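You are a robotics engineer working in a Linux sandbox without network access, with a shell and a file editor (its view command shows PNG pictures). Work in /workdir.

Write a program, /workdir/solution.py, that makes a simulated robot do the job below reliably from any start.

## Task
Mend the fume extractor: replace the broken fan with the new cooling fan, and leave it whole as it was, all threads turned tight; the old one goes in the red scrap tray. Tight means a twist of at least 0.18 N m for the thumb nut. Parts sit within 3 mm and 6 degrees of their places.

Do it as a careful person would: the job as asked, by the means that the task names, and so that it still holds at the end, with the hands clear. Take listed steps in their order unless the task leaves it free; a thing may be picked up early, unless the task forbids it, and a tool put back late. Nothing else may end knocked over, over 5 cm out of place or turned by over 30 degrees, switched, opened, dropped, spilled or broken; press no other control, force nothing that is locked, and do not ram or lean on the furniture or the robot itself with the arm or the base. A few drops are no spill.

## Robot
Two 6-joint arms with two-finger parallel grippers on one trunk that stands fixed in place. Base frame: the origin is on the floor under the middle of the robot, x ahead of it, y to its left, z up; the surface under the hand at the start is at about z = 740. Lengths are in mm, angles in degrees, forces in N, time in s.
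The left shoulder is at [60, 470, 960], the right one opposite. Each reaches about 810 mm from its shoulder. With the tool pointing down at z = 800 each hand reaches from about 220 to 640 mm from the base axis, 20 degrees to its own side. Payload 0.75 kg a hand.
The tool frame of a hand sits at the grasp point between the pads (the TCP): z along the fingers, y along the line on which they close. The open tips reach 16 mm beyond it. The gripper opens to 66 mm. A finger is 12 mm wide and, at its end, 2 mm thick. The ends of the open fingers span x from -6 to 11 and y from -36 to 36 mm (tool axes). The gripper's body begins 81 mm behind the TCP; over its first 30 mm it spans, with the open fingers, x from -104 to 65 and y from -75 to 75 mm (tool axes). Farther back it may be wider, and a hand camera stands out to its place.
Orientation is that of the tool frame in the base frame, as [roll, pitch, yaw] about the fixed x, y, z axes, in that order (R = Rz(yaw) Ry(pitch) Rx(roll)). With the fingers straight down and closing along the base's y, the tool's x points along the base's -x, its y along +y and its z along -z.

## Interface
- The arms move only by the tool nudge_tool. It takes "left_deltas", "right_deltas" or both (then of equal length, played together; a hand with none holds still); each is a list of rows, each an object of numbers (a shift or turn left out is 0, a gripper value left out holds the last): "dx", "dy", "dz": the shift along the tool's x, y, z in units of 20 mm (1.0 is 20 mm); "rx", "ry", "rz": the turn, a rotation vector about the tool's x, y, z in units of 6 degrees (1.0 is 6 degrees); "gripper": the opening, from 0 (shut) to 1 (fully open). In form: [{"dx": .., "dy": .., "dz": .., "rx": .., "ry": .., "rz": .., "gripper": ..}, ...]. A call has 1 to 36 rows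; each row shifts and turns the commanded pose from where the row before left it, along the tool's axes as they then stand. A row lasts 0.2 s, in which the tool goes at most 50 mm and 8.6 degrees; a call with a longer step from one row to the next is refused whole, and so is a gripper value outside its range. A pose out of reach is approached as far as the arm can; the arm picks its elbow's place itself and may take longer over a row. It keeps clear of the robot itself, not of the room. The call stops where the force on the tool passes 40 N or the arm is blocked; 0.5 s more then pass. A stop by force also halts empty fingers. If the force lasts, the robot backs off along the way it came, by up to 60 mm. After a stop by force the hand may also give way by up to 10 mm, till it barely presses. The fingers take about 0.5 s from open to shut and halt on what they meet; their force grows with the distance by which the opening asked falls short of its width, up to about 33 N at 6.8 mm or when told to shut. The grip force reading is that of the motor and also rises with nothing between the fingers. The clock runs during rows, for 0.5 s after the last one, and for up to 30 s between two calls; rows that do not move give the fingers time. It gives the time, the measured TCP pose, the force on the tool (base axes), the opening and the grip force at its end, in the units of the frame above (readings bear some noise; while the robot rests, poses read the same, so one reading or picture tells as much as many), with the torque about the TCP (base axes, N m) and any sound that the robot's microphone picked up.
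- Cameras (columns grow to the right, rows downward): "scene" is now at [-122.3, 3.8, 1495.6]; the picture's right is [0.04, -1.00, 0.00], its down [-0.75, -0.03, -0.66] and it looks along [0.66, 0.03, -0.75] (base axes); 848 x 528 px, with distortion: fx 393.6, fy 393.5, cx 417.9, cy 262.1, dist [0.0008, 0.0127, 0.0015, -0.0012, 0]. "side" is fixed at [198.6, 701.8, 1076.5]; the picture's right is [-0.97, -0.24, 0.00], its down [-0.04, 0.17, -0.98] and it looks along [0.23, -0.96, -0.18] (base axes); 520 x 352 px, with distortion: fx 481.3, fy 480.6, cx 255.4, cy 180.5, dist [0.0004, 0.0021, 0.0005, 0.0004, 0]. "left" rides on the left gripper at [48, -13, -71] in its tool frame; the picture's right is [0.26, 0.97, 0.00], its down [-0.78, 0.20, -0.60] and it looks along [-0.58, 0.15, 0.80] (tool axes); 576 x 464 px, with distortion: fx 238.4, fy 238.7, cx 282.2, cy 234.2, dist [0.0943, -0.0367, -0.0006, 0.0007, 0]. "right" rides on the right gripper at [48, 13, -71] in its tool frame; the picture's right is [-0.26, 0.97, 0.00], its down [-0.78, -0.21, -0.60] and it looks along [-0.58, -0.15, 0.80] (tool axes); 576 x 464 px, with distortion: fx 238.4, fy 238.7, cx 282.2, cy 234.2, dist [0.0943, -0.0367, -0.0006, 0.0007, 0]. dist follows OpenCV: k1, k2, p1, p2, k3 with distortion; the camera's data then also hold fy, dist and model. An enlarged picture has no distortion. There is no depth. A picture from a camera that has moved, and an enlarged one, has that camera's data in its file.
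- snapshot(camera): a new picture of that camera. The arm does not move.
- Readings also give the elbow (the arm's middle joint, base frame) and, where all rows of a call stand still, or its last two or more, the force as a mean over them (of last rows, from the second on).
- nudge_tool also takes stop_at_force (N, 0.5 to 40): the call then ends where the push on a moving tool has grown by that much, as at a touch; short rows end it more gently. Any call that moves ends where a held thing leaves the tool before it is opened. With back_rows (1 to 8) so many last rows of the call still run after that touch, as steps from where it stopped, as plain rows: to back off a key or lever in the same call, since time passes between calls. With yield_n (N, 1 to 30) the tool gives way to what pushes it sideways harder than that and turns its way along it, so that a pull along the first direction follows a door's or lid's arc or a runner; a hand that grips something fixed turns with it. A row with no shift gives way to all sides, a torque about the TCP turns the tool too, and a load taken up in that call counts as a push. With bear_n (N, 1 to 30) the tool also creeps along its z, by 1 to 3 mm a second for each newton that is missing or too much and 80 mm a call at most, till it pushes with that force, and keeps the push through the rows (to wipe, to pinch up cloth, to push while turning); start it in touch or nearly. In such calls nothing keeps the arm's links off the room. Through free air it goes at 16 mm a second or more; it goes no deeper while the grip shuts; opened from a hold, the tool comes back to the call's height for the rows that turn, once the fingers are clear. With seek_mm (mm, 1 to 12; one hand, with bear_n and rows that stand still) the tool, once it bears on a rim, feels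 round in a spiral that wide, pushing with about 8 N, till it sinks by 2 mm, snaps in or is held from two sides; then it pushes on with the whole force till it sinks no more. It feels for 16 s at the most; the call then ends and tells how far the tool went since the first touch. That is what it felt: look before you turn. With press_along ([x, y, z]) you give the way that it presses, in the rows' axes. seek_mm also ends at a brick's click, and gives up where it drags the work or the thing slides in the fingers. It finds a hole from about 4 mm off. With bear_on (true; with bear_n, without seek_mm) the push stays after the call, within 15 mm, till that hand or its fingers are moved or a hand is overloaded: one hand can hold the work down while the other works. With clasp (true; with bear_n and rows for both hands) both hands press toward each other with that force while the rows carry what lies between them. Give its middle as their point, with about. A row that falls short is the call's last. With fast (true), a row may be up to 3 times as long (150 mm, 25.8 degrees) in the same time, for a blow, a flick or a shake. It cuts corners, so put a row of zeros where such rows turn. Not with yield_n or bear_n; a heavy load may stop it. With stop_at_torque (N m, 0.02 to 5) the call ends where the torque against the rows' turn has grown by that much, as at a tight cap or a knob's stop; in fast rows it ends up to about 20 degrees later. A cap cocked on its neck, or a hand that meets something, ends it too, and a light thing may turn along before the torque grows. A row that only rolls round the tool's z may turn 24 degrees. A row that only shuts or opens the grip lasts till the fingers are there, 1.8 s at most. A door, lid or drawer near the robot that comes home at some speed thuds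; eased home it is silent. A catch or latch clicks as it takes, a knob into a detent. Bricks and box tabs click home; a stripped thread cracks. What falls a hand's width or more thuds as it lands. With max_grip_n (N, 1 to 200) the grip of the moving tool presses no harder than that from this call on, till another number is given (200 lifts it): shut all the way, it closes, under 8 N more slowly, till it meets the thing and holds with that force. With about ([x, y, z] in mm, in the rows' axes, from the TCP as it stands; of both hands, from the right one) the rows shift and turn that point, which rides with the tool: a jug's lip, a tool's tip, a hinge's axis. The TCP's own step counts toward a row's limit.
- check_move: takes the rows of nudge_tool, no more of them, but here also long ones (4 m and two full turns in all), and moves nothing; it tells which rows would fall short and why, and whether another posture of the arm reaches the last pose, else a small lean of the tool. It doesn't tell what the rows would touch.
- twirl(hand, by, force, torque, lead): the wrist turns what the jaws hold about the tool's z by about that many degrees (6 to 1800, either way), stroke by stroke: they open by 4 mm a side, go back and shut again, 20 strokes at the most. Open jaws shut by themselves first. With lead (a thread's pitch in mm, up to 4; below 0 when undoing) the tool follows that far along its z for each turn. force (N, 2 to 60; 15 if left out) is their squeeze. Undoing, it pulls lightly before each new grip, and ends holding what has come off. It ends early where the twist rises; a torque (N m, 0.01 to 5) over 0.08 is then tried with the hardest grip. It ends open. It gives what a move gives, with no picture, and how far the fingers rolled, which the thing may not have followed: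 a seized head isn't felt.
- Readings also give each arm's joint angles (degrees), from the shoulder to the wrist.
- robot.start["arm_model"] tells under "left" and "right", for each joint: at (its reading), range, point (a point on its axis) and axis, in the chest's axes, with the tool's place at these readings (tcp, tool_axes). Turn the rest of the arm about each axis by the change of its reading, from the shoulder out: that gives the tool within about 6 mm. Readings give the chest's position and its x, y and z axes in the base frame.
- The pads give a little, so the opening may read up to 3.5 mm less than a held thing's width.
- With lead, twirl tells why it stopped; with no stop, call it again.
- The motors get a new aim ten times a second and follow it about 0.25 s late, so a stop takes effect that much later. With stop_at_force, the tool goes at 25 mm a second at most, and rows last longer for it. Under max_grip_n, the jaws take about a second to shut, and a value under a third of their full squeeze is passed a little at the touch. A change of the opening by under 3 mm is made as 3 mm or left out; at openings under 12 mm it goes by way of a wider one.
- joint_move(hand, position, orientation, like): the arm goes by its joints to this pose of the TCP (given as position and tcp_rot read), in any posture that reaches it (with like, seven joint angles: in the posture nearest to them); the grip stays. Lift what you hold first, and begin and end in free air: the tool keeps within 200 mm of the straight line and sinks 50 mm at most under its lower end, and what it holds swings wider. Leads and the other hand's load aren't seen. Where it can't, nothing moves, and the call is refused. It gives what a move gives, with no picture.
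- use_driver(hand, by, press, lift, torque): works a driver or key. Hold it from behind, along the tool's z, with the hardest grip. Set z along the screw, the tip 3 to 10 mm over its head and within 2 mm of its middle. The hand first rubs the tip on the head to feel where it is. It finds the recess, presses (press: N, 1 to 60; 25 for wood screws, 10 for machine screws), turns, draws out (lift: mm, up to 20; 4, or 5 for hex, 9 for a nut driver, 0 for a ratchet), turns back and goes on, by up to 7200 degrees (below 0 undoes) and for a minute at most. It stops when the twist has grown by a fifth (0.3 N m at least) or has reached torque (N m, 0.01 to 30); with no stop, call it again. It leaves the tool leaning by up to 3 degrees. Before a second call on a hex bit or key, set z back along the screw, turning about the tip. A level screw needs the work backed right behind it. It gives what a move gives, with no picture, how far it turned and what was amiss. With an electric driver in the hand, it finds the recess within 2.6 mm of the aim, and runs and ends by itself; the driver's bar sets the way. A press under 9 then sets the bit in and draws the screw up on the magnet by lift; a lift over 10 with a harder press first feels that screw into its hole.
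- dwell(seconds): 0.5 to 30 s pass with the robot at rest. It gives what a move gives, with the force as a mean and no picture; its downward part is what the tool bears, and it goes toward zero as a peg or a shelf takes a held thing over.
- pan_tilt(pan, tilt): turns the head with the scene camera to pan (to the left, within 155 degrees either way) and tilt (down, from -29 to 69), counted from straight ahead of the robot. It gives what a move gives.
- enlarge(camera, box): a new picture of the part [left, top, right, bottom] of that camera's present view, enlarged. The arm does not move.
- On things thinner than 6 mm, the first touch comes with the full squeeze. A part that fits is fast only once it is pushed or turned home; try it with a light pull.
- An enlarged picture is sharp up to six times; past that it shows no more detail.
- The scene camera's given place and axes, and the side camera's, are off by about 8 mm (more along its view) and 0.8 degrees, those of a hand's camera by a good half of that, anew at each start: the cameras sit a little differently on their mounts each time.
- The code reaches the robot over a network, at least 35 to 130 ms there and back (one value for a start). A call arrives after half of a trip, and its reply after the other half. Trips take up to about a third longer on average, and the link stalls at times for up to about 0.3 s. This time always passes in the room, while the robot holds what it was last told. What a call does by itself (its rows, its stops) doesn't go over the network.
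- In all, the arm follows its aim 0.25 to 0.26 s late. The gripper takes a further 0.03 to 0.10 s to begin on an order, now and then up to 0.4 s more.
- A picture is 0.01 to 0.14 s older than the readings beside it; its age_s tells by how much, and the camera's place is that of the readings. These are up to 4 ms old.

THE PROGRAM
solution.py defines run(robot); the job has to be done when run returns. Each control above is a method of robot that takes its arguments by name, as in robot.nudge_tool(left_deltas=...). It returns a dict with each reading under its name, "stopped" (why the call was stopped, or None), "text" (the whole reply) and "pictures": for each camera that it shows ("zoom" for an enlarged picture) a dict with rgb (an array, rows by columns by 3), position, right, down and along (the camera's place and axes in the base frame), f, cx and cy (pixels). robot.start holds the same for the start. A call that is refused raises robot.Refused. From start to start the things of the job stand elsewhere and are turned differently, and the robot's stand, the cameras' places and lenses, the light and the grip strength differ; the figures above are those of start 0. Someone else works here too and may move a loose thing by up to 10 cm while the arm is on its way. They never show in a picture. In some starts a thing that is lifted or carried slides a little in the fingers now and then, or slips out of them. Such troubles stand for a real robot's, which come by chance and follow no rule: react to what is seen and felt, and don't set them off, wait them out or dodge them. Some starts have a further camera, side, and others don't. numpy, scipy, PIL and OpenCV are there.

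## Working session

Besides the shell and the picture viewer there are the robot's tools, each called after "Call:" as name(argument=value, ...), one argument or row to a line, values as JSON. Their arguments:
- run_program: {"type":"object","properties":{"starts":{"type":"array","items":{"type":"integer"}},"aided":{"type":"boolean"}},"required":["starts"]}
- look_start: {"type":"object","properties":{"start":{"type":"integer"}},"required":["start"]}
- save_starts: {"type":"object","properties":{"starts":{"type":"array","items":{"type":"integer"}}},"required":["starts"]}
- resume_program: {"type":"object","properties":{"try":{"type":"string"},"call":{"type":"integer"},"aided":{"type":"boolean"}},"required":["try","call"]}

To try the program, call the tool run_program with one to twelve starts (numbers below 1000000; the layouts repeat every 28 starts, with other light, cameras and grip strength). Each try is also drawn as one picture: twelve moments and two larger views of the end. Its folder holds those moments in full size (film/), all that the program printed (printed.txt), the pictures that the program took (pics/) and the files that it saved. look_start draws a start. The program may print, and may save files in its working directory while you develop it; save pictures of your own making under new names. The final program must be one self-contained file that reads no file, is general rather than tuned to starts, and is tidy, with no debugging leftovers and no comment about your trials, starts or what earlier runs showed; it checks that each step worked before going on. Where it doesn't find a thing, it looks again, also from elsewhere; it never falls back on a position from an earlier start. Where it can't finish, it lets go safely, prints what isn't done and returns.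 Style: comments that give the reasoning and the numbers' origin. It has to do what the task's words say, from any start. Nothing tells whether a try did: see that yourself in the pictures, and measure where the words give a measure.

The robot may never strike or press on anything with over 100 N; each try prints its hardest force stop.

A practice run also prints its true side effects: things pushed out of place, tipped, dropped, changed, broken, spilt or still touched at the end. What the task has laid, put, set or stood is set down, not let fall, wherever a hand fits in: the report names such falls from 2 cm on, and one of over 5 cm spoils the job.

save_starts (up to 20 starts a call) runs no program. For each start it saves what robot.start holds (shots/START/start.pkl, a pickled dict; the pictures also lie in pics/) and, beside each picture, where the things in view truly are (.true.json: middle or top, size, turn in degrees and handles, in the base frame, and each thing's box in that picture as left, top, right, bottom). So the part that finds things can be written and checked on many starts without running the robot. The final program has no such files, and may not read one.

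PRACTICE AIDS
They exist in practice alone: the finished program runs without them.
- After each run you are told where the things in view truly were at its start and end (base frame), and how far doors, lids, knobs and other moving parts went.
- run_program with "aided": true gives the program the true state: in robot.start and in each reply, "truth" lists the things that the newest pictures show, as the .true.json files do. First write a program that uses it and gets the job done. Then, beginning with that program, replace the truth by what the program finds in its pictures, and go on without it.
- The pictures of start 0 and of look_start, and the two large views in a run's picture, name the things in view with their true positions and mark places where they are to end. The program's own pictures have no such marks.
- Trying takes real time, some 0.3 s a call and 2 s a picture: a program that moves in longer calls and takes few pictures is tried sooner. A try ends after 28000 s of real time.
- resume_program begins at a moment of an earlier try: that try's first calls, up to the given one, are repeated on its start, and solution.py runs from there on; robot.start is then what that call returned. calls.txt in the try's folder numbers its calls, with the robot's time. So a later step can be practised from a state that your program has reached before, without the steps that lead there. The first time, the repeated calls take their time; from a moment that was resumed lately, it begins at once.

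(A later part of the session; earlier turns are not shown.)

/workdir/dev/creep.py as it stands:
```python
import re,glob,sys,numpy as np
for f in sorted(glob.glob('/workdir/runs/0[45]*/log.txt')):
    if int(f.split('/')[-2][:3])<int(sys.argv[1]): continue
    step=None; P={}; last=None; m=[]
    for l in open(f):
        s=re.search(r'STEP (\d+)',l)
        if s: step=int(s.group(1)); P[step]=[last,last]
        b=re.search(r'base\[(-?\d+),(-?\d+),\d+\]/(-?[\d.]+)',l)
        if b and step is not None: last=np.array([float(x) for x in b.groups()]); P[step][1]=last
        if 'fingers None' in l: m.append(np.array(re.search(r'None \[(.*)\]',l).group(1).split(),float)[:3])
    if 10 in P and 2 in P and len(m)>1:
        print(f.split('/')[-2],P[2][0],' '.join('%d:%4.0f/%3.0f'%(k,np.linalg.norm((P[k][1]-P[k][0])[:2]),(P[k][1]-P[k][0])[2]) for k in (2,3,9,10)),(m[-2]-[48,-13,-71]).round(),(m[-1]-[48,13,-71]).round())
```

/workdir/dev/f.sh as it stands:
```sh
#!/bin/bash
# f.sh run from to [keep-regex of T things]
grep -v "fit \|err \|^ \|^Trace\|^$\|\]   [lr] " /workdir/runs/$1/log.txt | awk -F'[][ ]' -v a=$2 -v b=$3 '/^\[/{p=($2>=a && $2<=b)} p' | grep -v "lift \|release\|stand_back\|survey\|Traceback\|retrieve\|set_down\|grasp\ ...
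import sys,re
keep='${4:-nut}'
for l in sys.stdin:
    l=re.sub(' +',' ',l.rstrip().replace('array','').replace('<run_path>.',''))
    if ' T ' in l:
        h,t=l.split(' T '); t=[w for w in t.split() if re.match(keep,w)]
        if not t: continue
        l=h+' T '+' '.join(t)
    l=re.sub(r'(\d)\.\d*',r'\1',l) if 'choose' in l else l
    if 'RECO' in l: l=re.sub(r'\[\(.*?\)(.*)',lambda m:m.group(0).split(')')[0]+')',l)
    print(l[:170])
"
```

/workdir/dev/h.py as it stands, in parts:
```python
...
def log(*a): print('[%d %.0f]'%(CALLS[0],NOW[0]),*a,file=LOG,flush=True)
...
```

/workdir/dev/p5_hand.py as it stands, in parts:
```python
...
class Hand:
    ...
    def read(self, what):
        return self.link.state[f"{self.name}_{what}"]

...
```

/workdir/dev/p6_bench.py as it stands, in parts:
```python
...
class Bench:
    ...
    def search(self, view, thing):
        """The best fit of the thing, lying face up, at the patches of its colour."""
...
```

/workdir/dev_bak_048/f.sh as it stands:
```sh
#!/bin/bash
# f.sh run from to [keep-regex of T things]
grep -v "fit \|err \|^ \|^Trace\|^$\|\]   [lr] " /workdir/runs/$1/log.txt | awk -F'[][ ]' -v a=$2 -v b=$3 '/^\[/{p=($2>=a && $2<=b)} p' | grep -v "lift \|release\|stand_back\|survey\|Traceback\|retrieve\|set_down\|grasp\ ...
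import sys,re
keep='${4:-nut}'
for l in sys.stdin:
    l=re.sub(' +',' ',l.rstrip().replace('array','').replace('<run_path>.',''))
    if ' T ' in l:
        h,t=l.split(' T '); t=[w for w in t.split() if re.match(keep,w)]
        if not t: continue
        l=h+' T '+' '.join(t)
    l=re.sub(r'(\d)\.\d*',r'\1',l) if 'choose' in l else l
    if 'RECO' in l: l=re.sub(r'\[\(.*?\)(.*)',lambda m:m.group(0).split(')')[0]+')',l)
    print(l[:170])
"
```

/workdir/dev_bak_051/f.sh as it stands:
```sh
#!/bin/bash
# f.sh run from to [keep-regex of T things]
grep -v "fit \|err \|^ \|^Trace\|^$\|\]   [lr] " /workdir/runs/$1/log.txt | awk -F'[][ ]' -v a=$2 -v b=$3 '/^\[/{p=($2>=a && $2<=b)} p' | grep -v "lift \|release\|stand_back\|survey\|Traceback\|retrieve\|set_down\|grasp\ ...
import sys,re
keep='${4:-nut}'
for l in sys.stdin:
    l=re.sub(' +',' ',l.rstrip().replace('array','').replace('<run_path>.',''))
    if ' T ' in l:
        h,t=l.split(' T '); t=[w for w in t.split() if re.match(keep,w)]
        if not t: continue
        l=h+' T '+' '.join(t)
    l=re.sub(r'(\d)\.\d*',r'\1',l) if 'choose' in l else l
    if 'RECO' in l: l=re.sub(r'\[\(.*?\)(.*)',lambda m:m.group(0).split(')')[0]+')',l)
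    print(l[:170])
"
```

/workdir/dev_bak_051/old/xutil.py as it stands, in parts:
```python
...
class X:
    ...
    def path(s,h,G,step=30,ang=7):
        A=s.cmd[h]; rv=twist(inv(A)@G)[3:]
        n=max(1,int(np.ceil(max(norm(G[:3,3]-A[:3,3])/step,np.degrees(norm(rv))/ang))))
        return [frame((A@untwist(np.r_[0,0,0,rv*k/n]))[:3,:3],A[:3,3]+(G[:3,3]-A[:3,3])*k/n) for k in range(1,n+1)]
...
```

Call:
run_program(
  starts=[205,207,202,204,212,213,214,215],
  aided=true,
)

```text
start 205: the program ran to its end; ended at 888 s after 551 calls; force stops 0; side effects: none; picture: runs/058_start205/film.png
truly, at the start (base frame, mm): fume extractor base middle [343.0, -79.0, 797.0], turned -111.0 degrees; cooling fan middle [291.0, -242.0, 758.0], turned -174.0 degrees; fan shroud middle [343.0, -79.0, 800.0], turned -111.0 degrees; carbon filter middle [343.0, -79.0, 818.0], turned -111.0 degrees; intake grille middle [343.0, -79.0, 830.0], turned -111.0 degrees; thumb nut middle [366.0, -18.0, 842.0], turned -111.0 degrees; thumb nut middle [319.0, -140.0, 842.0], turned -111.0 degrees; red scrap tray top [455.0, -285.0, 752.0], turned -90.0 degrees; grey parts board middle [395.0, -40.0, 744.0], turned -90.0 degrees; fume extractor leaflet middle [665.0, -40.0, 873.0], turned -90.0 degrees; red scrap tray middle [455.0, -285.0, 763.0], turned -90.0 degrees
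truly, at the end (base frame, mm): fume extractor base middle [336.0, -79.0, 797.0], turned -111.0 degrees; cooling fan middle [327.0, -102.0, 798.0], turned -111.0 degrees; fan shroud middle [337.0, -79.0, 800.0], turned -111.0 degrees; carbon filter middle [337.0, -79.0, 818.0], turned -111.0 degrees; intake grille middle [337.0, -79.0, 830.0], turned -111.0 degrees; thumb nut middle [360.0, -18.0, 842.0], turned 4.0 degrees; thumb nut middle [313.0, -139.0, 842.0], turned -15.0 degrees; broken fan middle [457.0, -284.0, 762.0], turned -150.0 degrees; red scrap tray top [455.0, -285.0, 752.0], turned -90.0 degrees; red scrap tray middle [455.0, -285.0, 763.0], turned -90.0 degrees; orange cloth middle [604.0, 427.0, 766.0], its own corners [[490.0, 469.0, 741.0], [630.0, 443.0, 741.0], [746.0, 349.0, 741.0], [548.0, 468.0, 800.0]], 19% lying open
Looking from elsewhere, since the right hand's camera does not show its fingers well.
(129) Try 1 failed, since the left hand was stopped: stopped in row 6 (left hand): the held thing left the tool; the commanded pose is now the measured one.
The thumb nut has slipped out of the hand.
(182) Try 1 failed, since the new fan is not where it was.
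all done 551

start 207: the program ran to its end; ended at 955 s after 572 calls; force stops 0; side effects: none; picture: runs/058_start207/film.png
truly, at the start (base frame, mm): fume extractor base middle [478.0, -74.0, 797.0], turned -121.0 degrees; cooling fan middle [335.0, 58.0, 758.0], turned -157.0 degrees; fan shroud middle [478.0, -74.0, 800.0], turned -121.0 degrees; carbon filter middle [478.0, -74.0, 818.0], turned -121.0 degrees; intake grille middle [478.0, -74.0, 830.0], turned -121.0 degrees; thumb nut middle [512.0, -19.0, 842.0], turned -121.0 degrees; thumb nut middle [444.0, -130.0, 842.0], turned -121.0 degrees; red scrap tray top [330.0, -256.0, 752.0], turned -106.0 degrees; grey parts board middle [427.0, -38.0, 744.0], turned -89.0 degrees; red scrap tray middle [330.0, -256.0, 763.0], turned -106.0 degrees; fume extractor leaflet middle [715.0, 34.0, 873.0], turned -89.0 degrees
truly, at the end (base frame, mm): fume extractor base middle [482.0, -78.0, 797.0], turned -122.0 degrees; cooling fan middle [468.0, -99.0, 798.0], turned 58.0 degrees; fan shroud middle [482.0, -77.0, 800.0], turned -122.0 degrees; carbon filter middle [483.0, -78.0, 818.0], turned -122.0 degrees; intake grille middle [482.0, -77.0, 830.0], turned -122.0 degrees; thumb nut middle [516.0, -23.0, 842.0], turned 59.0 degrees; thumb nut middle [447.0, -133.0, 842.0], turned 87.0 degrees; broken fan middle [331.0, -254.0, 762.0], turned -151.0 degrees; red scrap tray top [330.0, -256.0, 752.0], turned -106.0 degrees; red scrap tray middle [330.0, -256.0, 763.0], turned -106.0 degrees; orange cloth middle [654.0, 427.0, 766.0], its own corners [[540.0, 469.0, 741.0], [680.0, 443.0, 741.0], [796.0, 349.0, 741.0], [598.0, 468.0, 800.0]], 19% lying open
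(140) Try 1 failed, since the right hand was stopped: stopped in row 7 (right hand): the held thing left the tool; the commanded pose is now the measured one.
all done 572

start 202: the program ran to its end; ended at 851 s after 566 calls; force stops 0; side effects: none; picture: runs/058_start202/film.png
truly, at the start (base frame, mm): fume extractor base middle [400.0, -75.0, 797.0], turned -74.0 degrees; cooling fan middle [331.0, -223.0, 758.0], turned -81.0 degrees; fan shroud middle [400.0, -75.0, 800.0], turned -74.0 degrees; carbon filter middle [400.0, -75.0, 818.0], turned -74.0 degrees; intake grille middle [400.0, -75.0, 830.0], turned -74.0 degrees; thumb nut middle [383.0, -12.0, 842.0], turned -74.0 degrees; thumb nut middle [418.0, -137.0, 842.0], turned -74.0 degrees; red scrap tray top [509.0, -297.0, 752.0], turned -90.0 degrees; grey parts board middle [449.0, -52.0, 744.0], turned -90.0 degrees; red scrap tray middle [509.0, -297.0, 763.0], turned -90.0 degrees; fume extractor leaflet middle [715.0, -40.0, 873.0], turned -90.0 degrees
truly, at the end (base frame, mm): fume extractor base middle [400.0, -76.0, 797.0], turned -74.0 degrees; cooling fan middle [407.0, -100.0, 798.0], turned 16.0 degrees; fan shroud middle [401.0, -76.0, 800.0], turned -74.0 degrees; carbon filter middle [400.0, -76.0, 818.0], turned -74.0 degrees; intake grille middle [400.0, -76.0, 830.0], turned -74.0 degrees; thumb nut middle [382.0, -13.0, 842.0], turned 111.0 degrees; thumb nut middle [418.0, -138.0, 842.0], turned 74.0 degrees; broken fan middle [507.0, -301.0, 762.0], turned -150.0 degrees; red scrap tray top [509.0, -297.0, 752.0], turned -90.0 degrees; red scrap tray middle [509.0, -297.0, 763.0], turned -90.0 degrees; orange cloth middle [654.0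, 427.0, 766.0], its own corners [[540.0, 469.0, 741.0], [680.0, 443.0, 741.0], [796.0, 349.0, 741.0], [598.0, 468.0, 800.0]], 19% lying open
all done 566

start 204: the program ran to its end; ended at 927 s after 330 calls; force stops 0; side effects: none; picture: runs/058_start204/film.png
truly, at the start (base frame, mm): fume extractor base middle [460.0, 19.0, 797.0], turned -89.0 degrees; cooling fan middle [326.0, -62.0, 758.0], turned -162.0 degrees; fan shroud middle [459.0, 19.0, 800.0], turned -89.0 degrees; carbon filter middle [459.0, 19.0, 818.0], turned -89.0 degrees; intake grille middle [459.0, 19.0, 830.0], turned -89.0 degrees; thumb nut middle [458.0, 84.0, 842.0], turned -89.0 degrees; thumb nut middle [461.0, -46.0, 842.0], turned -89.0 degrees; red scrap tray top [455.0, -335.0, 752.0], turned -90.0 degrees; grey parts board middle [395.0, -90.0, 744.0], turned -90.0 degrees; red scrap tray middle [455.0, -335.0, 763.0], turned -90.0 degrees; fume extractor leaflet middle [663.0, -68.0, 873.0], turned -92.0 degrees; orange cloth middle [604.0, 377.0, 766.0], its own corners [[490.0, 419.0, 741.0], [630.0, 393.0, 741.0], [746.0, 299.0, 741.0], [548.0, 418.0, 800.0]], 19% lying open
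truly, at the end (base frame, mm): fume extractor base middle [418.0, -17.0, 797.0], turned -79.0 degrees; cooling fan middle [414.0, 8.0, 798.0], turned -79.0 degrees; cooling fan middle [423.0, -42.0, 798.0], turned -79.0 degrees; fan shroud middle [345.0, -157.0, 760.0], turned 171.0 degrees; carbon filter middle [340.0, -172.0, 778.0], turned 172.0 degrees; intake grille middle [338.0, -180.0, 814.0], turned 173.0 degrees; thumb nut middle [371.0, 158.0, 755.0], turned 157.0 degrees; thumb nut middle [495.0, -182.0, 755.0], turned 68.0 degrees; broken fan middle [457.0, -334.0, 762.0], turned -165.0 degrees; red scrap tray top [455.0, -335.0, 752.0], turned -90.0 degrees; red scrap tray middle [455.0, -335.0, 763.0], turned -90.0 degrees; orange cloth middle [604.0, 377.0, 766.0], its own corners [[490.0, 419.0, 741.0], [630.0, 393.0, 741.0], [746.0, 299.0, 741.0], [548.0, 418.0, 800.0]], 19% lying open; grey parts board middle [395.0, -90.0, 744.0], turned -90.0 degrees
Looking from elsewhere, since the right hand's camera does not show its fingers well.
(215) Try 1 failed, since the right hand was stopped: stopped in row 10 (right hand): the held thing left the tool; the commanded pose is now the measured one.
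The cover has slipped out of the hand.
(233) Try 2 failed, since the filter is not where it was.
(250) Try 3 failed, since the filter is not where it was.
(269) Try 4 failed, since the filter is not where it was.
(291) Try 5 failed, since the filter is not where it was.
(310) Try 6 failed, since the filter is not where it was.
(329) Try 7 failed, since the filter is not where it was.
FAILED 8 put the cover back 329 Trouble('7 tries failed')
extractor[426 -16 748 102] scrap[ 464 -335  748   91] new[432 -41 788 102] broken[ 466 -334  753   16] sound[421   9 788 102] thumb[ 505 -180  748   31] thumb[380 158 748   0] grille[ 349 -169  733  -24] filter[ 342 -182  775   -7] shroud[ 349 -169  719  -24]

start 212: the program ran to its end; ended at 899 s after 549 calls; force stops 0; side effects: none; picture: runs/058_start212/film.png
truly, at the start (base frame, mm): fume extractor base middle [480.0, -95.0, 797.0], turned -67.0 degrees; cooling fan middle [343.0, -135.0, 758.0], turned 0.0 degrees; fan shroud middle [480.0, -95.0, 800.0], turned -67.0 degrees; carbon filter middle [480.0, -95.0, 818.0], turned -67.0 degrees; intake grille middle [480.0, -95.0, 830.0], turned -67.0 degrees; thumb nut middle [455.0, -35.0, 842.0], turned -67.0 degrees; thumb nut middle [505.0, -155.0, 842.0], turned -67.0 degrees; red scrap tray top [409.0, -283.0, 752.0], turned 139.0 degrees; red scrap tray middle [409.0, -283.0, 763.0], turned 139.0 degrees; grey parts board middle [490.0, -48.0, 744.0], turned -89.0 degrees
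truly, at the end (base frame, mm): fume extractor base middle [482.0, -96.0, 797.0], turned -67.0 degrees; cooling fan middle [492.0, -119.0, 798.0], turned 23.0 degrees; fan shroud middle [483.0, -95.0, 800.0], turned -67.0 degrees; carbon filter middle [483.0, -95.0, 818.0], turned -67.0 degrees; intake grille middle [483.0, -95.0, 830.0], turned -67.0 degrees; thumb nut middle [456.0, -37.0, 842.0], turned 76.0 degrees; thumb nut middle [508.0, -156.0, 842.0], turned 1.0 degrees; broken fan middle [409.0, -281.0, 762.0], turned -146.0 degrees; red scrap tray top [409.0, -282.0, 752.0], turned 139.0 degrees; red scrap tray middle [409.0, -282.0, 763.0], turned 139.0 degrees; orange cloth middle [704.0, 427.0, 766.0], its own corners [[590.0, 469.0, 741.0], [730.0, 443.0, 741.0], [846.0, 349.0, 741.0], [648.0, 468.0, 800.0]], 19% lying open
all done 549

start 213: the program ran to its end; ended at 1187 s after 754 calls; force stops 0; side effects: none; picture: runs/058_start213/film.png
truly, at the start (base frame, mm): fume extractor base middle [410.0, -45.0, 797.0], turned -37.0 degrees; cooling fan middle [309.0, -208.0, 758.0], turned 50.0 degrees; fan shroud middle [410.0, -45.0, 800.0], turned -37.0 degrees; carbon filter middle [410.0, -45.0, 818.0], turned -37.0 degrees; intake grille middle [410.0, -45.0, 830.0], turned -37.0 degrees; thumb nut middle [359.0, -6.0, 842.0], turned -37.0 degrees; thumb nut middle [462.0, -85.0, 842.0], turned -37.0 degrees; red scrap tray top [460.0, -342.0, 752.0], turned -90.0 degrees; grey parts board middle [399.0, -98.0, 744.0], turned -90.0 degrees; red scrap tray middle [460.0, -342.0, 763.0], turned -90.0 degrees; fume extractor leaflet middle [664.0, -76.0, 873.0], turned -90.0 degrees
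truly, at the end (base frame, mm): fume extractor base middle [414.0, -47.0, 797.0], turned -38.0 degrees; cooling fan middle [433.0, -63.0, 798.0], turned -128.0 degrees; fan shroud middle [415.0, -48.0, 800.0], turned -38.0 degrees; carbon filter middle [415.0, -47.0, 818.0], turned -38.0 degrees; intake grille middle [414.0, -47.0, 830.0], turned -38.0 degrees; thumb nut middle [362.0, -7.0, 842.0], turned 47.0 degrees; thumb nut middle [465.0, -87.0, 842.0], turned -39.0 degrees; broken fan middle [463.0, -344.0, 762.0], turned -165.0 degrees; red scrap tray top [460.0, -342.0, 752.0], turned -90.0 degrees; red scrap tray middle [460.0, -342.0, 763.0], turned -90.0 degrees; orange cloth middle [604.0, 427.0, 766.0], its own corners [[490.0, 469.0, 741.0], [630.0, 443.0, 741.0], [746.0, 349.0, 741.0], [548.0, 468.0, 800.0]], 19% lying open; grey parts board middle [399.0, -97.0, 744.0], turned -90.0 degrees
(153) Try 1 failed, since the cover has come apart in the hand.
all done 754

start 214: the program ran to its end; ended at 941 s after 558 calls; force stops 0; side effects: none; picture: runs/058_start214/film.png
truly, at the start (base frame, mm): fume extractor base middle [471.0, -80.0, 797.0], turned -107.0 degrees; cooling fan middle [336.0, -162.0, 758.0], turned -168.0 degrees; fan shroud middle [471.0, -80.0, 800.0], turned -107.0 degrees; carbon filter middle [471.0, -80.0, 818.0], turned -107.0 degrees; intake grille middle [471.0, -80.0, 830.0], turned -107.0 degrees; thumb nut middle [490.0, -18.0, 842.0], turned -107.0 degrees; thumb nut middle [451.0, -142.0, 842.0], turned -107.0 degrees; red scrap tray top [456.0, -324.0, 752.0], turned 113.0 degrees; red scrap tray middle [456.0, -324.0, 763.0], turned 113.0 degrees; grey parts board middle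 [438.0, -118.0, 744.0], turned -89.0 degrees
truly, at the end (base frame, mm): fume extractor base middle [474.0, -85.0, 797.0], turned -106.0 degrees; cooling fan middle [467.0, -109.0, 798.0], turned -106.0 degrees; fan shroud middle [474.0, -85.0, 800.0], turned -106.0 degrees; carbon filter middle [474.0, -85.0, 818.0], turned -106.0 degrees; intake grille middle [474.0, -85.0, 830.0], turned -106.0 degrees; thumb nut middle [492.0, -23.0, 842.0], turned 171.0 degrees; thumb nut middle [455.0, -148.0, 842.0], turned -82.0 degrees; broken fan middle [457.0, -325.0, 762.0], turned -157.0 degrees; red scrap tray top [456.0, -323.0, 752.0], turned 113.0 degrees; red scrap tray middle [456.0, -323.0, 763.0], turned 113.0 degrees; grey parts board middle [438.0, -118.0, 744.0], turned -89.0 degrees; orange cloth middle [654.0, 377.0, 766.0], its own corners [[540.0, 419.0, 741.0], [680.0, 393.0, 741.0], [796.0, 299.0, 741.0], [598.0, 418.0, 800.0]], 19% lying open
(66) Try 1 failed, since the right hand was stopped: stopped in row 4 (right hand): the held thing left the tool; the commanded pose is now the measured one.
The thumb nut has slipped out of the hand.
(82) Try 2 failed, since the right hand was stopped: stopped in row 8 (right hand): the held thing left the tool; the commanded pose is now the measured one.
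all done 558

start 215: the program ran to its end; ended at 887 s after 556 calls; force stops 0; side effects: none; picture: runs/058_start215/film.png
truly, at the start (base frame, mm): fume extractor base middle [408.0, -42.0, 797.0], turned -111.0 degrees; cooling fan middle [309.0, -230.0, 758.0], turned 122.0 degrees; fan shroud middle [408.0, -42.0, 800.0], turned -111.0 degrees; carbon filter middle [408.0, -42.0, 818.0], turned -111.0 degrees; intake grille middle [408.0, -42.0, 830.0], turned -111.0 degrees; thumb nut middle [432.0, 19.0, 842.0], turned -111.0 degrees; thumb nut middle [385.0, -102.0, 842.0], turned -111.0 degrees; red scrap tray top [346.0, -364.0, 752.0], turned 169.0 degrees; grey parts board middle [380.0, -88.0, 744.0], turned -89.0 degrees; red scrap tray middle [346.0, -364.0, 763.0], turned 169.0 degrees; fume extractor leaflet middle [651.0, -62.0, 873.0], turned -90.0 degrees
truly, at the end (base frame, mm): fume extractor base middle [409.0, -42.0, 797.0], turned -110.0 degrees; cooling fan middle [400.0, -66.0, 798.0], turned 70.0 degrees; fan shroud middle [409.0, -41.0, 800.0], turned -109.0 degrees; carbon filter middle [409.0, -41.0, 818.0], turned -110.0 degrees; intake grille middle [409.0, -41.0, 830.0], turned -110.0 degrees; thumb nut middle [430.0, 20.0, 842.0], turned -21.0 degrees; thumb nut middle [387.0, -103.0, 842.0], turned -54.0 degrees; broken fan middle [336.0, -360.0, 762.0], turned -161.0 degrees; red scrap tray top [346.0, -363.0, 752.0], turned 169.0 degrees; red scrap tray middle [346.0, -363.0, 763.0], turned 169.0 degrees; orange cloth middle [604.0, 377.0, 766.0], its own corners [[490.0, 419.0, 741.0], [630.0, 393.0, 741.0], [746.0, 299.0, 741.0], [548.0, 418.0, 800.0]], 19% lying open; grey parts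 board middle [380.0, -88.0, 744.0], turned -89.0 degrees
(183) Try 1 failed, since the new fan is not where it was.
all done 556
```

```bash
cd /workdir/dev; ./f.sh 058_start204 205 270 'shroud|filter|grille' | head -120
```

```text
[213 425] load [ 0.5 -0.4 22.5] tilt 8
[213 425] T shroud[336,-184,774]/180/0 filter[336,-184,793]/180/0 grille[336,-184,804]/179/0
Trouble: the right hand was stopped: stopped in row 10 (right hand): the held thing left the tool; the commanded pose is now the measured one
[221 437] T shroud[345,-157,760]/171/0 filter[340,-172,778]/172/0 grille[338,-180,814]/173/90
[221 437] RECO grille [ 385.8 -156.1 755. ] False [(179, 0.47, 82, 833)
[222 437] RECO grille [ 282.3 -205.2 755. ] False [(80, 0.23, 41, 777)
[224 437] RECO filter [ 345.8 -152.5 757.1] [ 345.8 -172.8 777.9 -7.3 0.8] [(154, 0.73, 0, 771)
[226 437] RECO shroud [152.5 -26.4 764.8] False [(79, 0.86, 69, 751)
[227 437] RECO shroud [633.1 330.3 764.8] False [(70, 0.34, 13, 785)
[228 437] RECO shroud [ 349.1 -169.4 738. ] False [(72, 0.33, 76, 843)
[230 502] choose filter ('right', 'lean 0', [([ 345, -172, 771, -7])])
[230 502] choose filter ('right', 'lean 0', [([ 345, -172, 771, -7]), ([ 305 , -282, 748 , 0])])
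Trouble: the filter is not where it was
[238 514] RECO grille [ 377.8 -152.2 755. ] False [(130, 0.34, 32, 743)
[239 514] RECO grille [641.1 -77.7 755. ] False [(50, 0.13, 20, 795)
[241 514] RECO filter [ 345.8 -156.5 757.1] [ 346.2 -172.8 778. -7.4 0.6] [(154, 0.73, 0, 771)
[243 514] RECO shroud [152.6 -30.4 764.8] False [(43, 0.28, 21, 756)
[244 514] RECO shroud [637.1 330.3 764.8] False [(64, 0.3, 7, 782)
[245 514] RECO shroud [ 349.1 -169.4 738. ] False [(71, 0.32, 32, 799)
[247 576] choose filter ('right', 'lean 0', [([ 346, -172, 771, -7])])
[247 576] choose filter ('right', 'lean 0', [([ 346, -172, 771, -7]), ([ 305 , -282, 748 , 0])])
Trouble: the filter is not where it was
[255 587] RECO grille [ 381.8 -156.2 755. ] False [(165, 0.44, 82, 832)
[256 587] RECO grille [ 278.3 -205.2 755. ] False [(89, 0.26, 31, 766)
[258 587] RECO filter [ 345.8 -152.5 757.1] [ 345.6 -173.8 778.2 172.7 0.8] [(154, 0.73, 0, 771)
[260 587] RECO shroud [152.5 -26.4 764.8] False [(77, 0.84, 68, 751)
[261 587] RECO shroud [641.1 330.4 764.8] False [(62, 0.29, 27, 768)
[262 587] RECO shroud [ 349.1 -169.4 738. ] False [(73, 0.33, 75, 843)
[264 646] choose filter ('right', 'lean 0', [([ 345, -173, 771, -7])])
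[264 646] choose filter ('right', 'lean 0', [([ 345, -173, 771, -7]), ([ 305 , -282, 748 , 0])])
Trouble: the filter is not where it was
```

View /workdir/runs/058_start204/film.png

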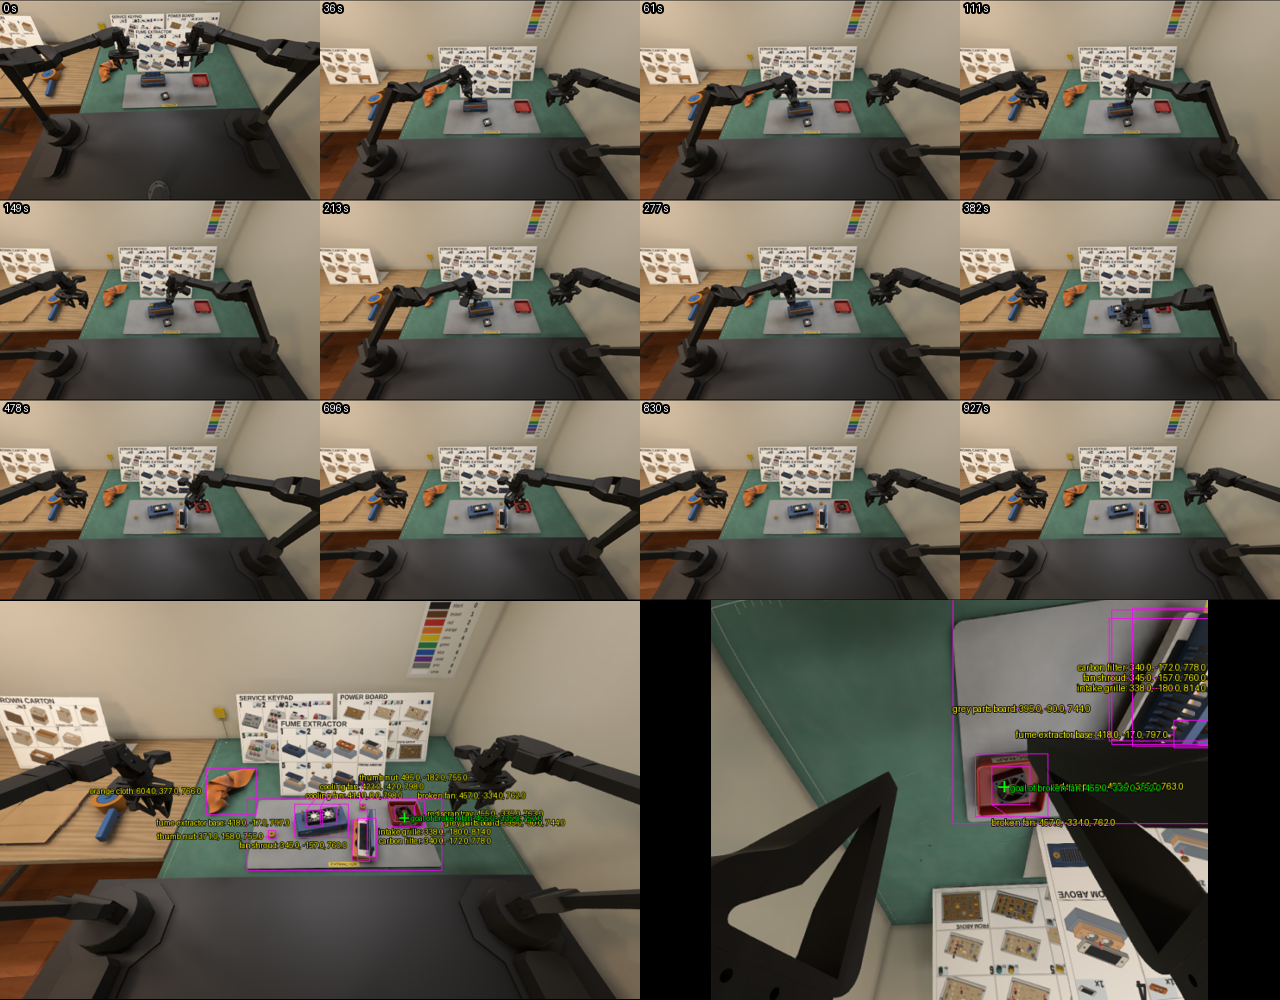

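```bash
cd /workdir/runs; cat > /workdir/dev/slips.py <<'EOF'
import glob,re,os,sys,collections
first=int(sys.argv[1]) if len(sys.argv)>1 else 30
tot=collections.Counter()
for d in sorted(glob.glob('/workdir/runs/*_start*')):
    n=int(os.path.basename(d)[:3])
    if n<first: continue
    if os.path.exists(d+'/log.txt'):
        L=open(d+'/log.txt').read()
        if 'SABOTAGE' in L: continue
        step=None; ev=[]; steps=0
        for l in L.split('\n'):
            m=re.search(r'STEP (\d+)',l)
            if m: step=int(m.group(1)); steps+=1
            if l.startswith('[') and 'left the tool' in l: ev.append('s%d@%s'%(step,l[1:].split()[0]))
            if l.startswith('Trouble') and ('apart' in l or 'sit in' in l): ev.append('s%d:%s'%(step,l[13:25]))
        if steps>=9: tot[n]+=1
    else:
        P=open(d+'/printed.txt').read(); ev=re.findall('left the tool|come apart|sit in the',P); tot[n]+=1
    if ev: print(os.path.basename(d),ev)
print(tot)
EOF
python3 /workdir/dev/slips.py 25
```

```text
025_start20 ['left the tool']
031_start0 ['s9@273', 's9@285', 's9@296', 's9@307', 's9@319']
031_start1 ['s3@108', 's9@379', 's9@396', 's9@408', 's9@419', 's9@435']
031_start12 ['s9@283']
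036_start3 ['s10@413', 's10@423']
036_start7 ['s10@511', 's10@522', 's10@533', 's10@543']
039_start18 ['s10@472']
039_start19 ['s10@481']
039_start23 ['s9@339']
040_start19 ['s10@472']
041_start19 ['s8@218']
041_start33 ['s3@116']
041_start37 ['s2@67']
041_start70 ['s3@124']
045_start19 ['s8@218']
049_start100 ['s2@74']
050_start2 ['s2@73']
051_start204 ['left the tool']
051_start211 ['left the tool']
058_start204 ['s8@214']
058_start205 ['s3@128']
058_start207 ['s3@139']
058_start214 ['s2@65', 's2@81']
Counter({41: 12, 51: 12, 37: 11, 49: 11, 39: 10, 40: 8, 58: 8, 36: 6, 31: 5, 57: 4, 28: 2, 25: 1, 52: 1, 53: 1, 54: 1})
```

```bash
cd /workdir/runs; L(){ awk -F'[][ ]' -v a=$2 -v b=$3 '/^\[/{p=($2>=a && $2<=b)} p' $1/log.txt | grep -v "^ \|^Trace\|^$\| err " | cut -c1-190; echo; }; L 058_start204 208 216; L 058_start205 122 129;  L 058_start207 135 142; L 058_start214 60 66; L 058_start214 76 84; L 058_start213 147 154
```

```text
[208 419]   r 5  [ 332.5 -186.5  807.1] F [1.1 0.7 2.9] Tz -0.09 gap 65.8  
[209 419]    fit look cover 0.99 340 [-0.2  0.1 -0.   0.2  0.1  0.1]
[210 421]   r 8  [ 332.3 -186.3  770.9] F [0.7 1.9 2.5] Tz -0.07 gap 65.8  
[211 423]   r 2 [0] [ 332.3 -186.1  770.9] F [1.6 2.1 0.4] Tz -0.09 gap 57.0  
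[211 423] lift right
[212 425]   r 6  [ 331.7 -185.7  785.2] F [-0.5 -0.3 -5.7] Tz 0.03 gap 57.0  
[213 425]    fit find_load cover 0.98 327 [-0.1 -0.   0.   0.2 -0.1 -0.1]
[213 425]    load [ 0.5 -0.4 22.5] tilt 8
[213 425]    T shroud[336,-184,774]/180/0 filter[336,-184,793]/180/0 grille[336,-184,804]/179/0
[214 428]   r 36  [ 338.2 -170.8  899.9] F [-1.  -1.3 -0.7] Tz 0.01 gap 0.0  ['stopped in row 10 (right hand): the held thing left the tool']
[215 429] Traceback (most recent call last):
<run_path>.Trouble: the right hand was stopped: stopped in row 10 (right hand): the held thing left the tool; the commanded pose is now the measured one
[215 429] stand_back
[216 430]   r 2 [38] [ 337.5 -170.8  900.1] F [ 0.8  1.2 -0.6] Tz 0.0 gap 38.0  

[122 271]   l 2  [346.   37.9 859.3] F [-0.7  1.  -0.6] Tz 0.01 gap 37.8  
[123 276]   l 15 [0] [346.3  39.  859.4] F [ 2.6 -2.2 -0.4] Tz 0.05 gap 25.0  
[124 277]   l 4  [346.   39.3 867.4] F [ 0.2 -0.4 -4.4] Tz -0.01 gap 25.0  
[125 277]    fit find_load thumb nut 0.85 53 [ 1.3  0.  -0.1 -0.   0.3 -0.7]
[125 277]    load [-1.3  0.  21.1] tilt 0
[125 277]    fit look extractor 0.96 193 [ 0.4  0.3  0.   0.3  0.2 -0.2]
[125 277]    T nut[347,44,856]/-126/0
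[125 277] lift left
[126 278]   l 4  [345.9  39.4 877.6] F [ 0.7 -1.1 -4.3] Tz -0.02 gap 25.0  
[126 278]    choose cover ('left', 'lean 0', [array([327.8, -17.4, 788. ,  71.4]), array([455.9, 131.7, 748. , -29.7])])
[126 278]    choose cover ('left', 'lean 0', [array([327.8, -17.4, 788. ,  71.4]), array([455.9, 131.7, 748. , -29.7])])
[126 278]    choose thumb nut ('left', 'lean 0', [array([295.8, 150.9, 748. , -59.7])])
[126 278] set_down left
[127 286]   l 24  [292.8 147.6 897.4] F [ 4.1 -5.2 -2.3] Tz 0.05 gap 25.0  
[128 288]   l 9  [292.1 146.3 827.4] F [ 1.1 -0.9  1.9] Tz 0.0 gap 8.8  ['heard: thud', 'stopped in row 6 (left hand): the held thing left the tool']
[129 289] Traceback (most recent call last):
<run_path>.Trouble: the left hand was stopped: stopped in row 6 (left hand): the held thing left the tool; the commanded pose is now the measured one
[129 289] stand_back

[135 325]   r 29 [0, 38] [460.4 -95.4 863.1] F [1.8 1.1 0.3] Tz 0.03 gap 37.5  
[136 325]    fit look extractor 0.92 277 [  3.7 -10.9  -0.1  -0.   -0.2   3.3]
[136 325]    T base[401,-112,797]/-171/0 shroud[401,-112,800]/-171/0 filter[401,-112,818]/-171/0 grille[401,-112,830]/-171/0 nut[465,-101,848]/-126/0
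[136 325]    fit measure thumb nut 0.89 59 [-0.4 -0.2 -0.4  0.2  0.   0. ]
[136 325]    LIFT 5.8 [-0.2 -0.1]
[137 326]   r 2  [ 466.4 -102.   860.1] F [ 9.6  8.3 -0.3] Tz 0.0 gap 37.5  
[138 327]   r 2  [ 463.1 -101.3  860.2] F [ 1.9  1.5 -2.3] Tz 0.0 gap 37.5  
[139 330]   r 29 [0, 38] [455.3 -92.8 861.8] F [-2.6 -1.6 -1.1] Tz 0.01 gap 0.0  ['stopped in row 7 (right hand): the held thing left the tool']
[140 331] Traceback (most recent call last):
<run_path>.Trouble: the right hand was stopped: stopped in row 7 (right hand): the held thing left the tool; the commanded pose is now the measured one
[140 331] stand_back
[141 332]   r 2 [38] [453.9 -92.7 862.4] F [-2.6 -2.6 -0.4] Tz -0.04 gap 38.0  
[142 336]   r 17  [ 317.5 -430.5  978. ] F [5.3 1.5 1. ] Tz -0.03 gap 38.0  
[142 336] survey

[60 141]    fit look extractor 0.88 185 [ 1.5 -0.4  0.6 -0.1 -1.  -0.1]
[60 141]    T nut[334,-61,848]/-98/0
[60 141]    fit measure thumb nut 0.82 54 [-0.  -0.1  0.1 -0.5  0.6  0.2]
[60 141]    LIFT 5.8 [-0.2 -0.2]
[61 142]   r 2  [336.  -64.7 863.8] F [-4.2 -6.7 -0.5] Tz 0.0 gap 38.5  
[62 147]   r 15 [0] [336.1 -63.9 864. ] F [-0.5 -1.1 -0.1] Tz 0.0 gap 25.2  
[63 148]   r 4  [335.8 -64.5 870.9] F [ 0.8  0.2 -3.9] Tz 0.02 gap 25.2  
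[64 148]    fit find_load thumb nut 0.89 56 [ 1.3 -0.4 -1.2 -0.7  1.2  0.2]
[64 148]    load [-1.3 -0.4 22.2] tilt 1
[64 148]    fit look extractor 0.98 286 [ 2.8  0.7  0.3  0.  -1.4 -0.1]
[64 148]    T nut[334,-61,855]/-160/1
[64 148] lift right
[65 150]   r 4  [336.1 -64.5 882.5] F [-1.2 -2.6 -1.1] Tz 0.03 gap 2.6  ['stopped in row 4 (right hand): the held thing left the tool']
[66 151] Traceback (most recent call last):
<run_path>.Trouble: the right hand was stopped: stopped in row 4 (right hand): the held thing left the tool; the commanded pose is now the measured one
[66 151] stand_back

[76 174]    fit look extractor 0.92 213 [-0.2  1.3  0.7  0.  -0.3 -0. ]
[77 176]   r 5  [335.1 -66.9 878.3] F [0.7 1.4 2.5] Tz -0.02 gap 38.2  
[78 176]    fit look extractor 0.88 188 [-0.1 -0.2  0.3  0.   0.2 -0.1]
[78 176]    fit measure thumb nut 0.83 55 [ 0.4 -0.1  1.5 -0.1 -0.1 -0. ]
[78 176]    LIFT 4.4 [-0.3  0.1]
[79 178]   r 4  [334.9 -66.8 860.5] F [0.7 1.5 2.3] Tz -0.04 gap 38.2  
[80 179]   r 2  [334.6 -66.2 858.3] F [2.1 2.  1.6] Tz 0.04 gap 38.2  
[81 182]   r 29 [0, 38] [328.8 -66.2 860. ] F [-1.3 -1.  -0.2] Tz 0.0 gap 8.6  ['stopped in row 8 (right hand): the held thing left the tool']
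[82 183] Traceback (most recent call last):
<run_path>.Trouble: the right hand was stopped: stopped in row 8 (right hand): the held thing left the tool; the commanded pose is now the measured one
[82 183] stand_back
[83 184]   r 2 [38] [329.4 -66.4 860.1] F [3.7 4.  0.2] Tz -0.01 gap 38.0  
[84 188]   r 15  [ 313.  -416.3  980.6] F [5.  1.5 1.2] Tz 0.02 gap 38.0  
[84 188] survey

[147 318]    fit look extractor 0.92 339 [-0.1 -0.3  0.1 -0.   0.  -0. ]
[147 318]    fit measure cover 0.93 311 [-0.1  0.4  0.1  0.5  0.   0. ]
[148 319]   r 5  [345.7  -7.1 846.6] F [0.8 0.2 2.3] Tz 0.0 gap 65.5  
[149 319]    fit look extractor 0.96 353 [-0.2 -0.7 -0.  -0.2  0.  -0.1]
[149 319]    fit measure cover 0.98 326 [-0.   0.1  0.   0.1  0.   0. ]
[150 322]   r 8  [345.6  -6.9 807.7] F [-0.4 -2.2  1.3] Tz 0.01 gap 65.5  
[151 323]   r 2 [0] [346.3  -6.5 807.8] F [0.5 1.5 0.7] Tz -0.03 gap 56.8  
[151 323] lift right
[152 328]   r 18  [348.1  -6.8 875.9] F [ 0.9  0.9 -4.6] Tz -0.03 gap 56.8  
[153 328]    fit find_load cover 0.13 40 [-0.3 -0.4 -0.   1.7  1.2  1.5]
[153 328]    fit find_load cover 0.12 40 [ 2.5  0.1  1.4  0.7 -2.5 -0.3]
[153 328]    fit find_load cover 0.46 145 [ -6.9  -0.5 -10.2   1.4   3.6   1. ]
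[153 328]    fit find_load cover 0.94 303 [ 0.   0.4 -7.9  0.3  0.1 -0.2]
[153 328] Traceback (most recent call last):
<run_path>.Trouble: the cover has come apart in the hand
[153 328] stand_back
[153 328] lift right
[154 331]   r 7  [349.7  -5.3 900. ] F [ 0.5  0.4 -3.9] Tz 0.01 gap 56.8  
```

```bash
cd /workdir/runs; L(){ awk -F'[][ ]' -v a=$2 -v b=$3 '/^\[/{p=($2>=a && $2<=b)} p' $1/log.txt | grep -v "^ \|^Trace\|^$" | cut -c1-170 | sed 's/shroud\[.*grille[^ ]* //'; echo; }; L 058_start207 98 136; cd ../dev; python3 creep.py 58
```

```text
[98 237]   r 9  [ 402.3 -327.   791.7] F [1.1 0.9 1.9] Tz 0.05 gap 23.5  
[99 237]    fit find_load thumb nut 0.82 36 [ 0.6  0.2 -0.9  2.   0.5 -0.1]
[99 237]    load [-1.  -0.1 21.8] tilt 1
[99 237]    T nut[403,-328,778]/-4/2
[100 238]   r 3  [ 403.9 -326.7  777.1] F [-5.4 -1.6  1.6] Tz -0.05 gap 23.5  
[101 240]   r 5  [ 402.7 -326.3  768.5] F [-1.9 -1.3 12.8] Tz -0.01 gap 23.5  
[101 240] release right thumb nut
[102 241]   r 2 [38] [ 402.7 -326.2  768.4] F [-1.  -0.6 -0.7] Tz 0.08 gap 38.4  
[103 242]   r 4  [ 403.8 -325.4  789.4] F [-0.5 -0.3 -3.9] Tz 0.06 gap 38.4  
[104 242]    fit look thumb nut 0.88 58 [-0.3  0.   0.6 -0.4  0.2  0. ]
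[104 242]    err right [-0.3  0.2 -0.5  1.5 -0.1 -0.5] [-10.7   2.2   0.5]
[104 242]    T nut[403,-327,755]/-4/0
[105 244] DONE extractor[383 -91 748  10] scrap[ 315 -250  748   74] cover[383 -91 788  10] new[321  65 748  23] thumb[ 396 -322  748  -29] thumb[447 -80 835  10]
[105 244] CK 3@105
[105 244] STEP 3 take off the second nut
[106 250]   r 27 [38] [456.1 -84.6 899.4] F [-7.7 -7.3 -1.1] Tz 0.0 gap 38.4  
[107 250]    fit look extractor 0.95 371 [ 0.4  0.1 -1.8  0.1 -0.3 -0.1]
[107 250]    err right [-0.3  0.1 -0.5  1.6  0.3 -0.5] [-9.   2.9  0.6]
[108 252]   r 5  [456.6 -85.5 870.4] F [1.4 1.8 2.9] Tz -0.02 gap 38.4  
[109 252]    fit look extractor 0.94 306 [ 0.2 -0.2  0.  -0.1 -0.1 -0.1]
[109 252]    err right [-0.3  0.1 -0.5  1.7  0.3 -0.6] [-9.   2.9  0.6]
[109 252]    fit measure thumb nut 0.88 58 [ 0.9  0.8  1.9  0.1 -0.1 -0. ]
[109 252]    LIFT 0.0 [0.2 0.2]
[110 253]   r 4  [457.6 -85.6 851.2] F [1.8 1.  1.7] Tz -0.02 gap 38.4  
[111 254]   r 2  [458.6 -84.3 858.2] F [ 5.6  5.4 -1.8] Tz -0.02 gap 38.4  
[112 261]   r 29 [0, 38] [459.  -85.3 859.6] F [-1.1 -2.7 -1.7] Tz 0.0 gap 38.2  
[113 261]    fit look extractor 0.84 252 [ 0.6 -0.5 -0.2 -0.  -0.3 -0.4]
[113 261]    err right [-0.3  0.1 -0.5  1.8  0.5 -0.6] [-9.   2.9  0.6]
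[113 261]    T nut[458,-86,842]/122/0
[113 261]    fit measure thumb nut 0.88 58 [-0.1 -0.1  0.6  0.2 -0.4  0.2]
[113 261]    LIFT 0.9 [0.2 0.2]
[114 262]   r 2  [458.2 -86.7 855.8] F [10.4  9.4 -0.7] Tz 0.0 gap 38.2  
[115 270]   r 29 [0, 38] [458.6 -86.9 856.4] F [-3.9 -3.1 -1. ] Tz 0.01 gap 38.4  
[116 270]    fit look extractor 0.85 249 [ 0.4 -1.   0.1 -0.1  0.1 -0.8]
[116 270]    err right [-0.3  0.1 -0.5  1.9  0.4 -0.6] [-9.   2.9  0.6]
[116 270]    T base[395,-98,797]/-171/0 nut[459,-88,843]/44/0
[116 270]    fit measure thumb nut 0.85 56 [-0.2 -0.3  0.4  0.3 -0.5  0.2]
[116 270]    LIFT 1.8 [0.2 0.1]
[117 272]   r 2  [458.4 -87.1 856.6] F [ 0.9 -0.9 -1. ] Tz 0.01 gap 38.4  
[118 272]   r 2  [459.  -87.6 856. ] F [6.  7.5 0.4] Tz -0.01 gap 38.4  
[119 280]   r 29 [0, 38] [459.8 -88.4 856.7] F [-1.8 -2.3 -1.7] Tz 0.0 gap 38.0  
[120 280]    fit look extractor 0.84 247 [ 0.6 -0.7 -0.2 -0.  -0.2 -0.5]
[120 280]    err right [-0.3  0.1 -0.5  2.   0.5 -0.6] [-8.9  2.9  0.6]
[120 280]    T base[395,-99,797]/-171/0 nut[459,-89,844]/-27/0
[120 280]    fit measure thumb nut 0.80 53 [-0.3 -0.4  0.1 -0.4 -0.6  0.4]
[120 280]    LIFT 2.8 [0.3 0.1]
[121 282]   r 2  [459.2 -88.7 857.2] F [1.5 1.  0.2] Tz 0.01 gap 38.0  
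[122 289]   r 29 [0, 38] [459.9 -89.2 858.4] F [-2.5 -1.6 -0.8] Tz 0.0 gap 38.4  
[123 289]    fit look extractor 0.84 256 [ 0.4 -0.2 -0.   0.  -0.1 -0.2]
[123 289]    err right [-0.3  0.1 -0.5  2.   0.5 -0.6] [-8.9  2.9  0.6]
[123 289]    T base[395,-99,797]/-172/0 nut[459,-90,845]/-106/0
[123 289]    fit measure thumb nut 0.83 55 [-0.4 -0.2  0.1  0.2 -0.  -0. ]
[123 289]    LIFT 3.5 [0.2 0.2]
[124 297]   r 29 [0, 38] [460.1 -88.2 859.3] F [-0.4  0.3 -1.3] Tz 0.0 gap 38.4  
[125 297]    fit look extractor 0.85 253 [-0.1 -0.8 -0.   0.  -0.  -0.6]
[125 297]    err right [-0.3  0.1 -0.5  2.   0.5 -0.6] [-8.9  2.9  0.6]
[125 297]    T base[395,-100,797]/-172/0 nut[460,-91,846]/178/0
[125 297]    fit measure thumb nut 0.86 57 [-0.2 -0.1  0.2  0.3  0.  -0. ]
[125 297]    LIFT 4.1 [0.2 0.2]
[126 298]   r 2  [458.9 -90.8 858.7] F [ 9.7  8.7 -1.3] Tz -0.02 gap 38.4  
[127 306]   r 29 [0, 38] [460.2 -91.  859.4] F [3.  3.3 0.6] Tz 0.01 gap 38.4  
[128 306]    fit look extractor 0.84 251 [ 0.3 -1.8  0.6 -0.4  0.6 -1. ]
[128 306]    err right [-0.3  0.1 -0.5  2.   0.1 -0.6] [-9.   3.   0.5]
[128 306]    T base[397,-101,797]/-173/0 nut[461,-94,846]/111/0
[128 306]    fit measure thumb nut 0.89 59 [-0.4 -0.6  0.3  0.3  0.  -0. ]
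[128 306]    LIFT 5.6 [0.2 0.1]
[129 307]   r 2  [459.6 -92.4 859.5] F [ 3.3  2.9 -0.3] Tz 0.0 gap 38.4  
[130 308]   r 2  [461.8 -93.4 859.7] F [ 0.   0.  -0.8] Tz -0.02 gap 38.4  
[131 316]   r 29 [0, 38] [462.4 -93.4 861. ] F [1.6 1.4 0.2] Tz 0.02 gap 38.4  
[132 316]    fit look extractor 0.91 273 [ 0.1 -0.1  0.   0.1 -0.1 -0.4]
[132 316]    err right [-0.3  0.1 -0.5  2.   0.2 -0.6] [-9.   3.   0.5]
[132 316]    T base[397,-102,797]/-174/0 nut[461,-94,847]/27/0
[132 316]    fit measure thumb nut 0.88 58 [-0.5 -0.5 -0.6  0.3  0.1  0. ]
[132 316]    LIFT 5.8 [ 0.1 -0. ]
[133 317]   r 2  [461.5 -93.4 860.7] F [5.6 4.5 0.5] Tz -0.03 gap 38.4  
[134 318]   r 2  [459.3 -95.3 860.9] F [ 0.4  0.1 -0.6] Tz -0.02 gap 38.4  
[135 325]   r 29 [0, 38] [460.4 -95.4 863.1] F [1.8 1.1 0.3] Tz 0.03 gap 37.5  
[136 325]    fit look extractor 0.92 277 [  3.7 -10.9  -0.1  -0.   -0.2   3.3]
[136 325]    err right [-0.2  0.1 -0.5  2.1  0.4 -0.5] [-9.1  3.3  0.3]
[136 325]    T base[401,-112,797]/-171/0 nut[465,-101,848]/-126/0
[136 325]    fit measure thumb nut 0.89 59 [-0.4 -0.2 -0.4  0.2  0.   0. ]
[136 325]    LIFT 5.8 [-0.2 -0.1]

058_start202 [367. -15. -75.] 2:   0/  0 3:   4/  1 9:  13/  3 10:  12/ -8 [-5. -2. -5.] [-2.  2.  8.]
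058_start205 [ 335.  -16. -111.] 2:   8/ -1 3:   6/  4 9:  14/ 10 10:  11/ -5 [-3.  1. 10.] [ 3.  7. -9.]
058_start207 [ 395.  -96. -170.] 2:   1/  0 3:  23/ -1 9:  25/342 10:   9/  5 [-6.  0.  0.] [-4.  5.  1.]
058_start212 [423. -31. -69.] 2:   4/ -2 3:   4/  1 9:  11/  3 10:   4/ -4 [-1.  2.  8.] [-5.  1. -0.]
058_start213 [360.  -8. -37.] 2:  10/ -7 3:   7/ -3 9:   9/ -4 10:  14/-11 [ 1.  3. -4.] [-6. -2. 12.]
058_start214 [344.   4. -99.] 2:   7/  7 3:   9/  8 9:  10/  6 10:   5/ -3 [ 3. -0. -3.] [-8.  0.  8.]
058_start215 [ 354.  -37. -111.] 2:   0/  0 3:   1/  1 9:  16/ 10 10:   8/ -5 [-2.  1.  6.] [ 3. -1. -3.]
```

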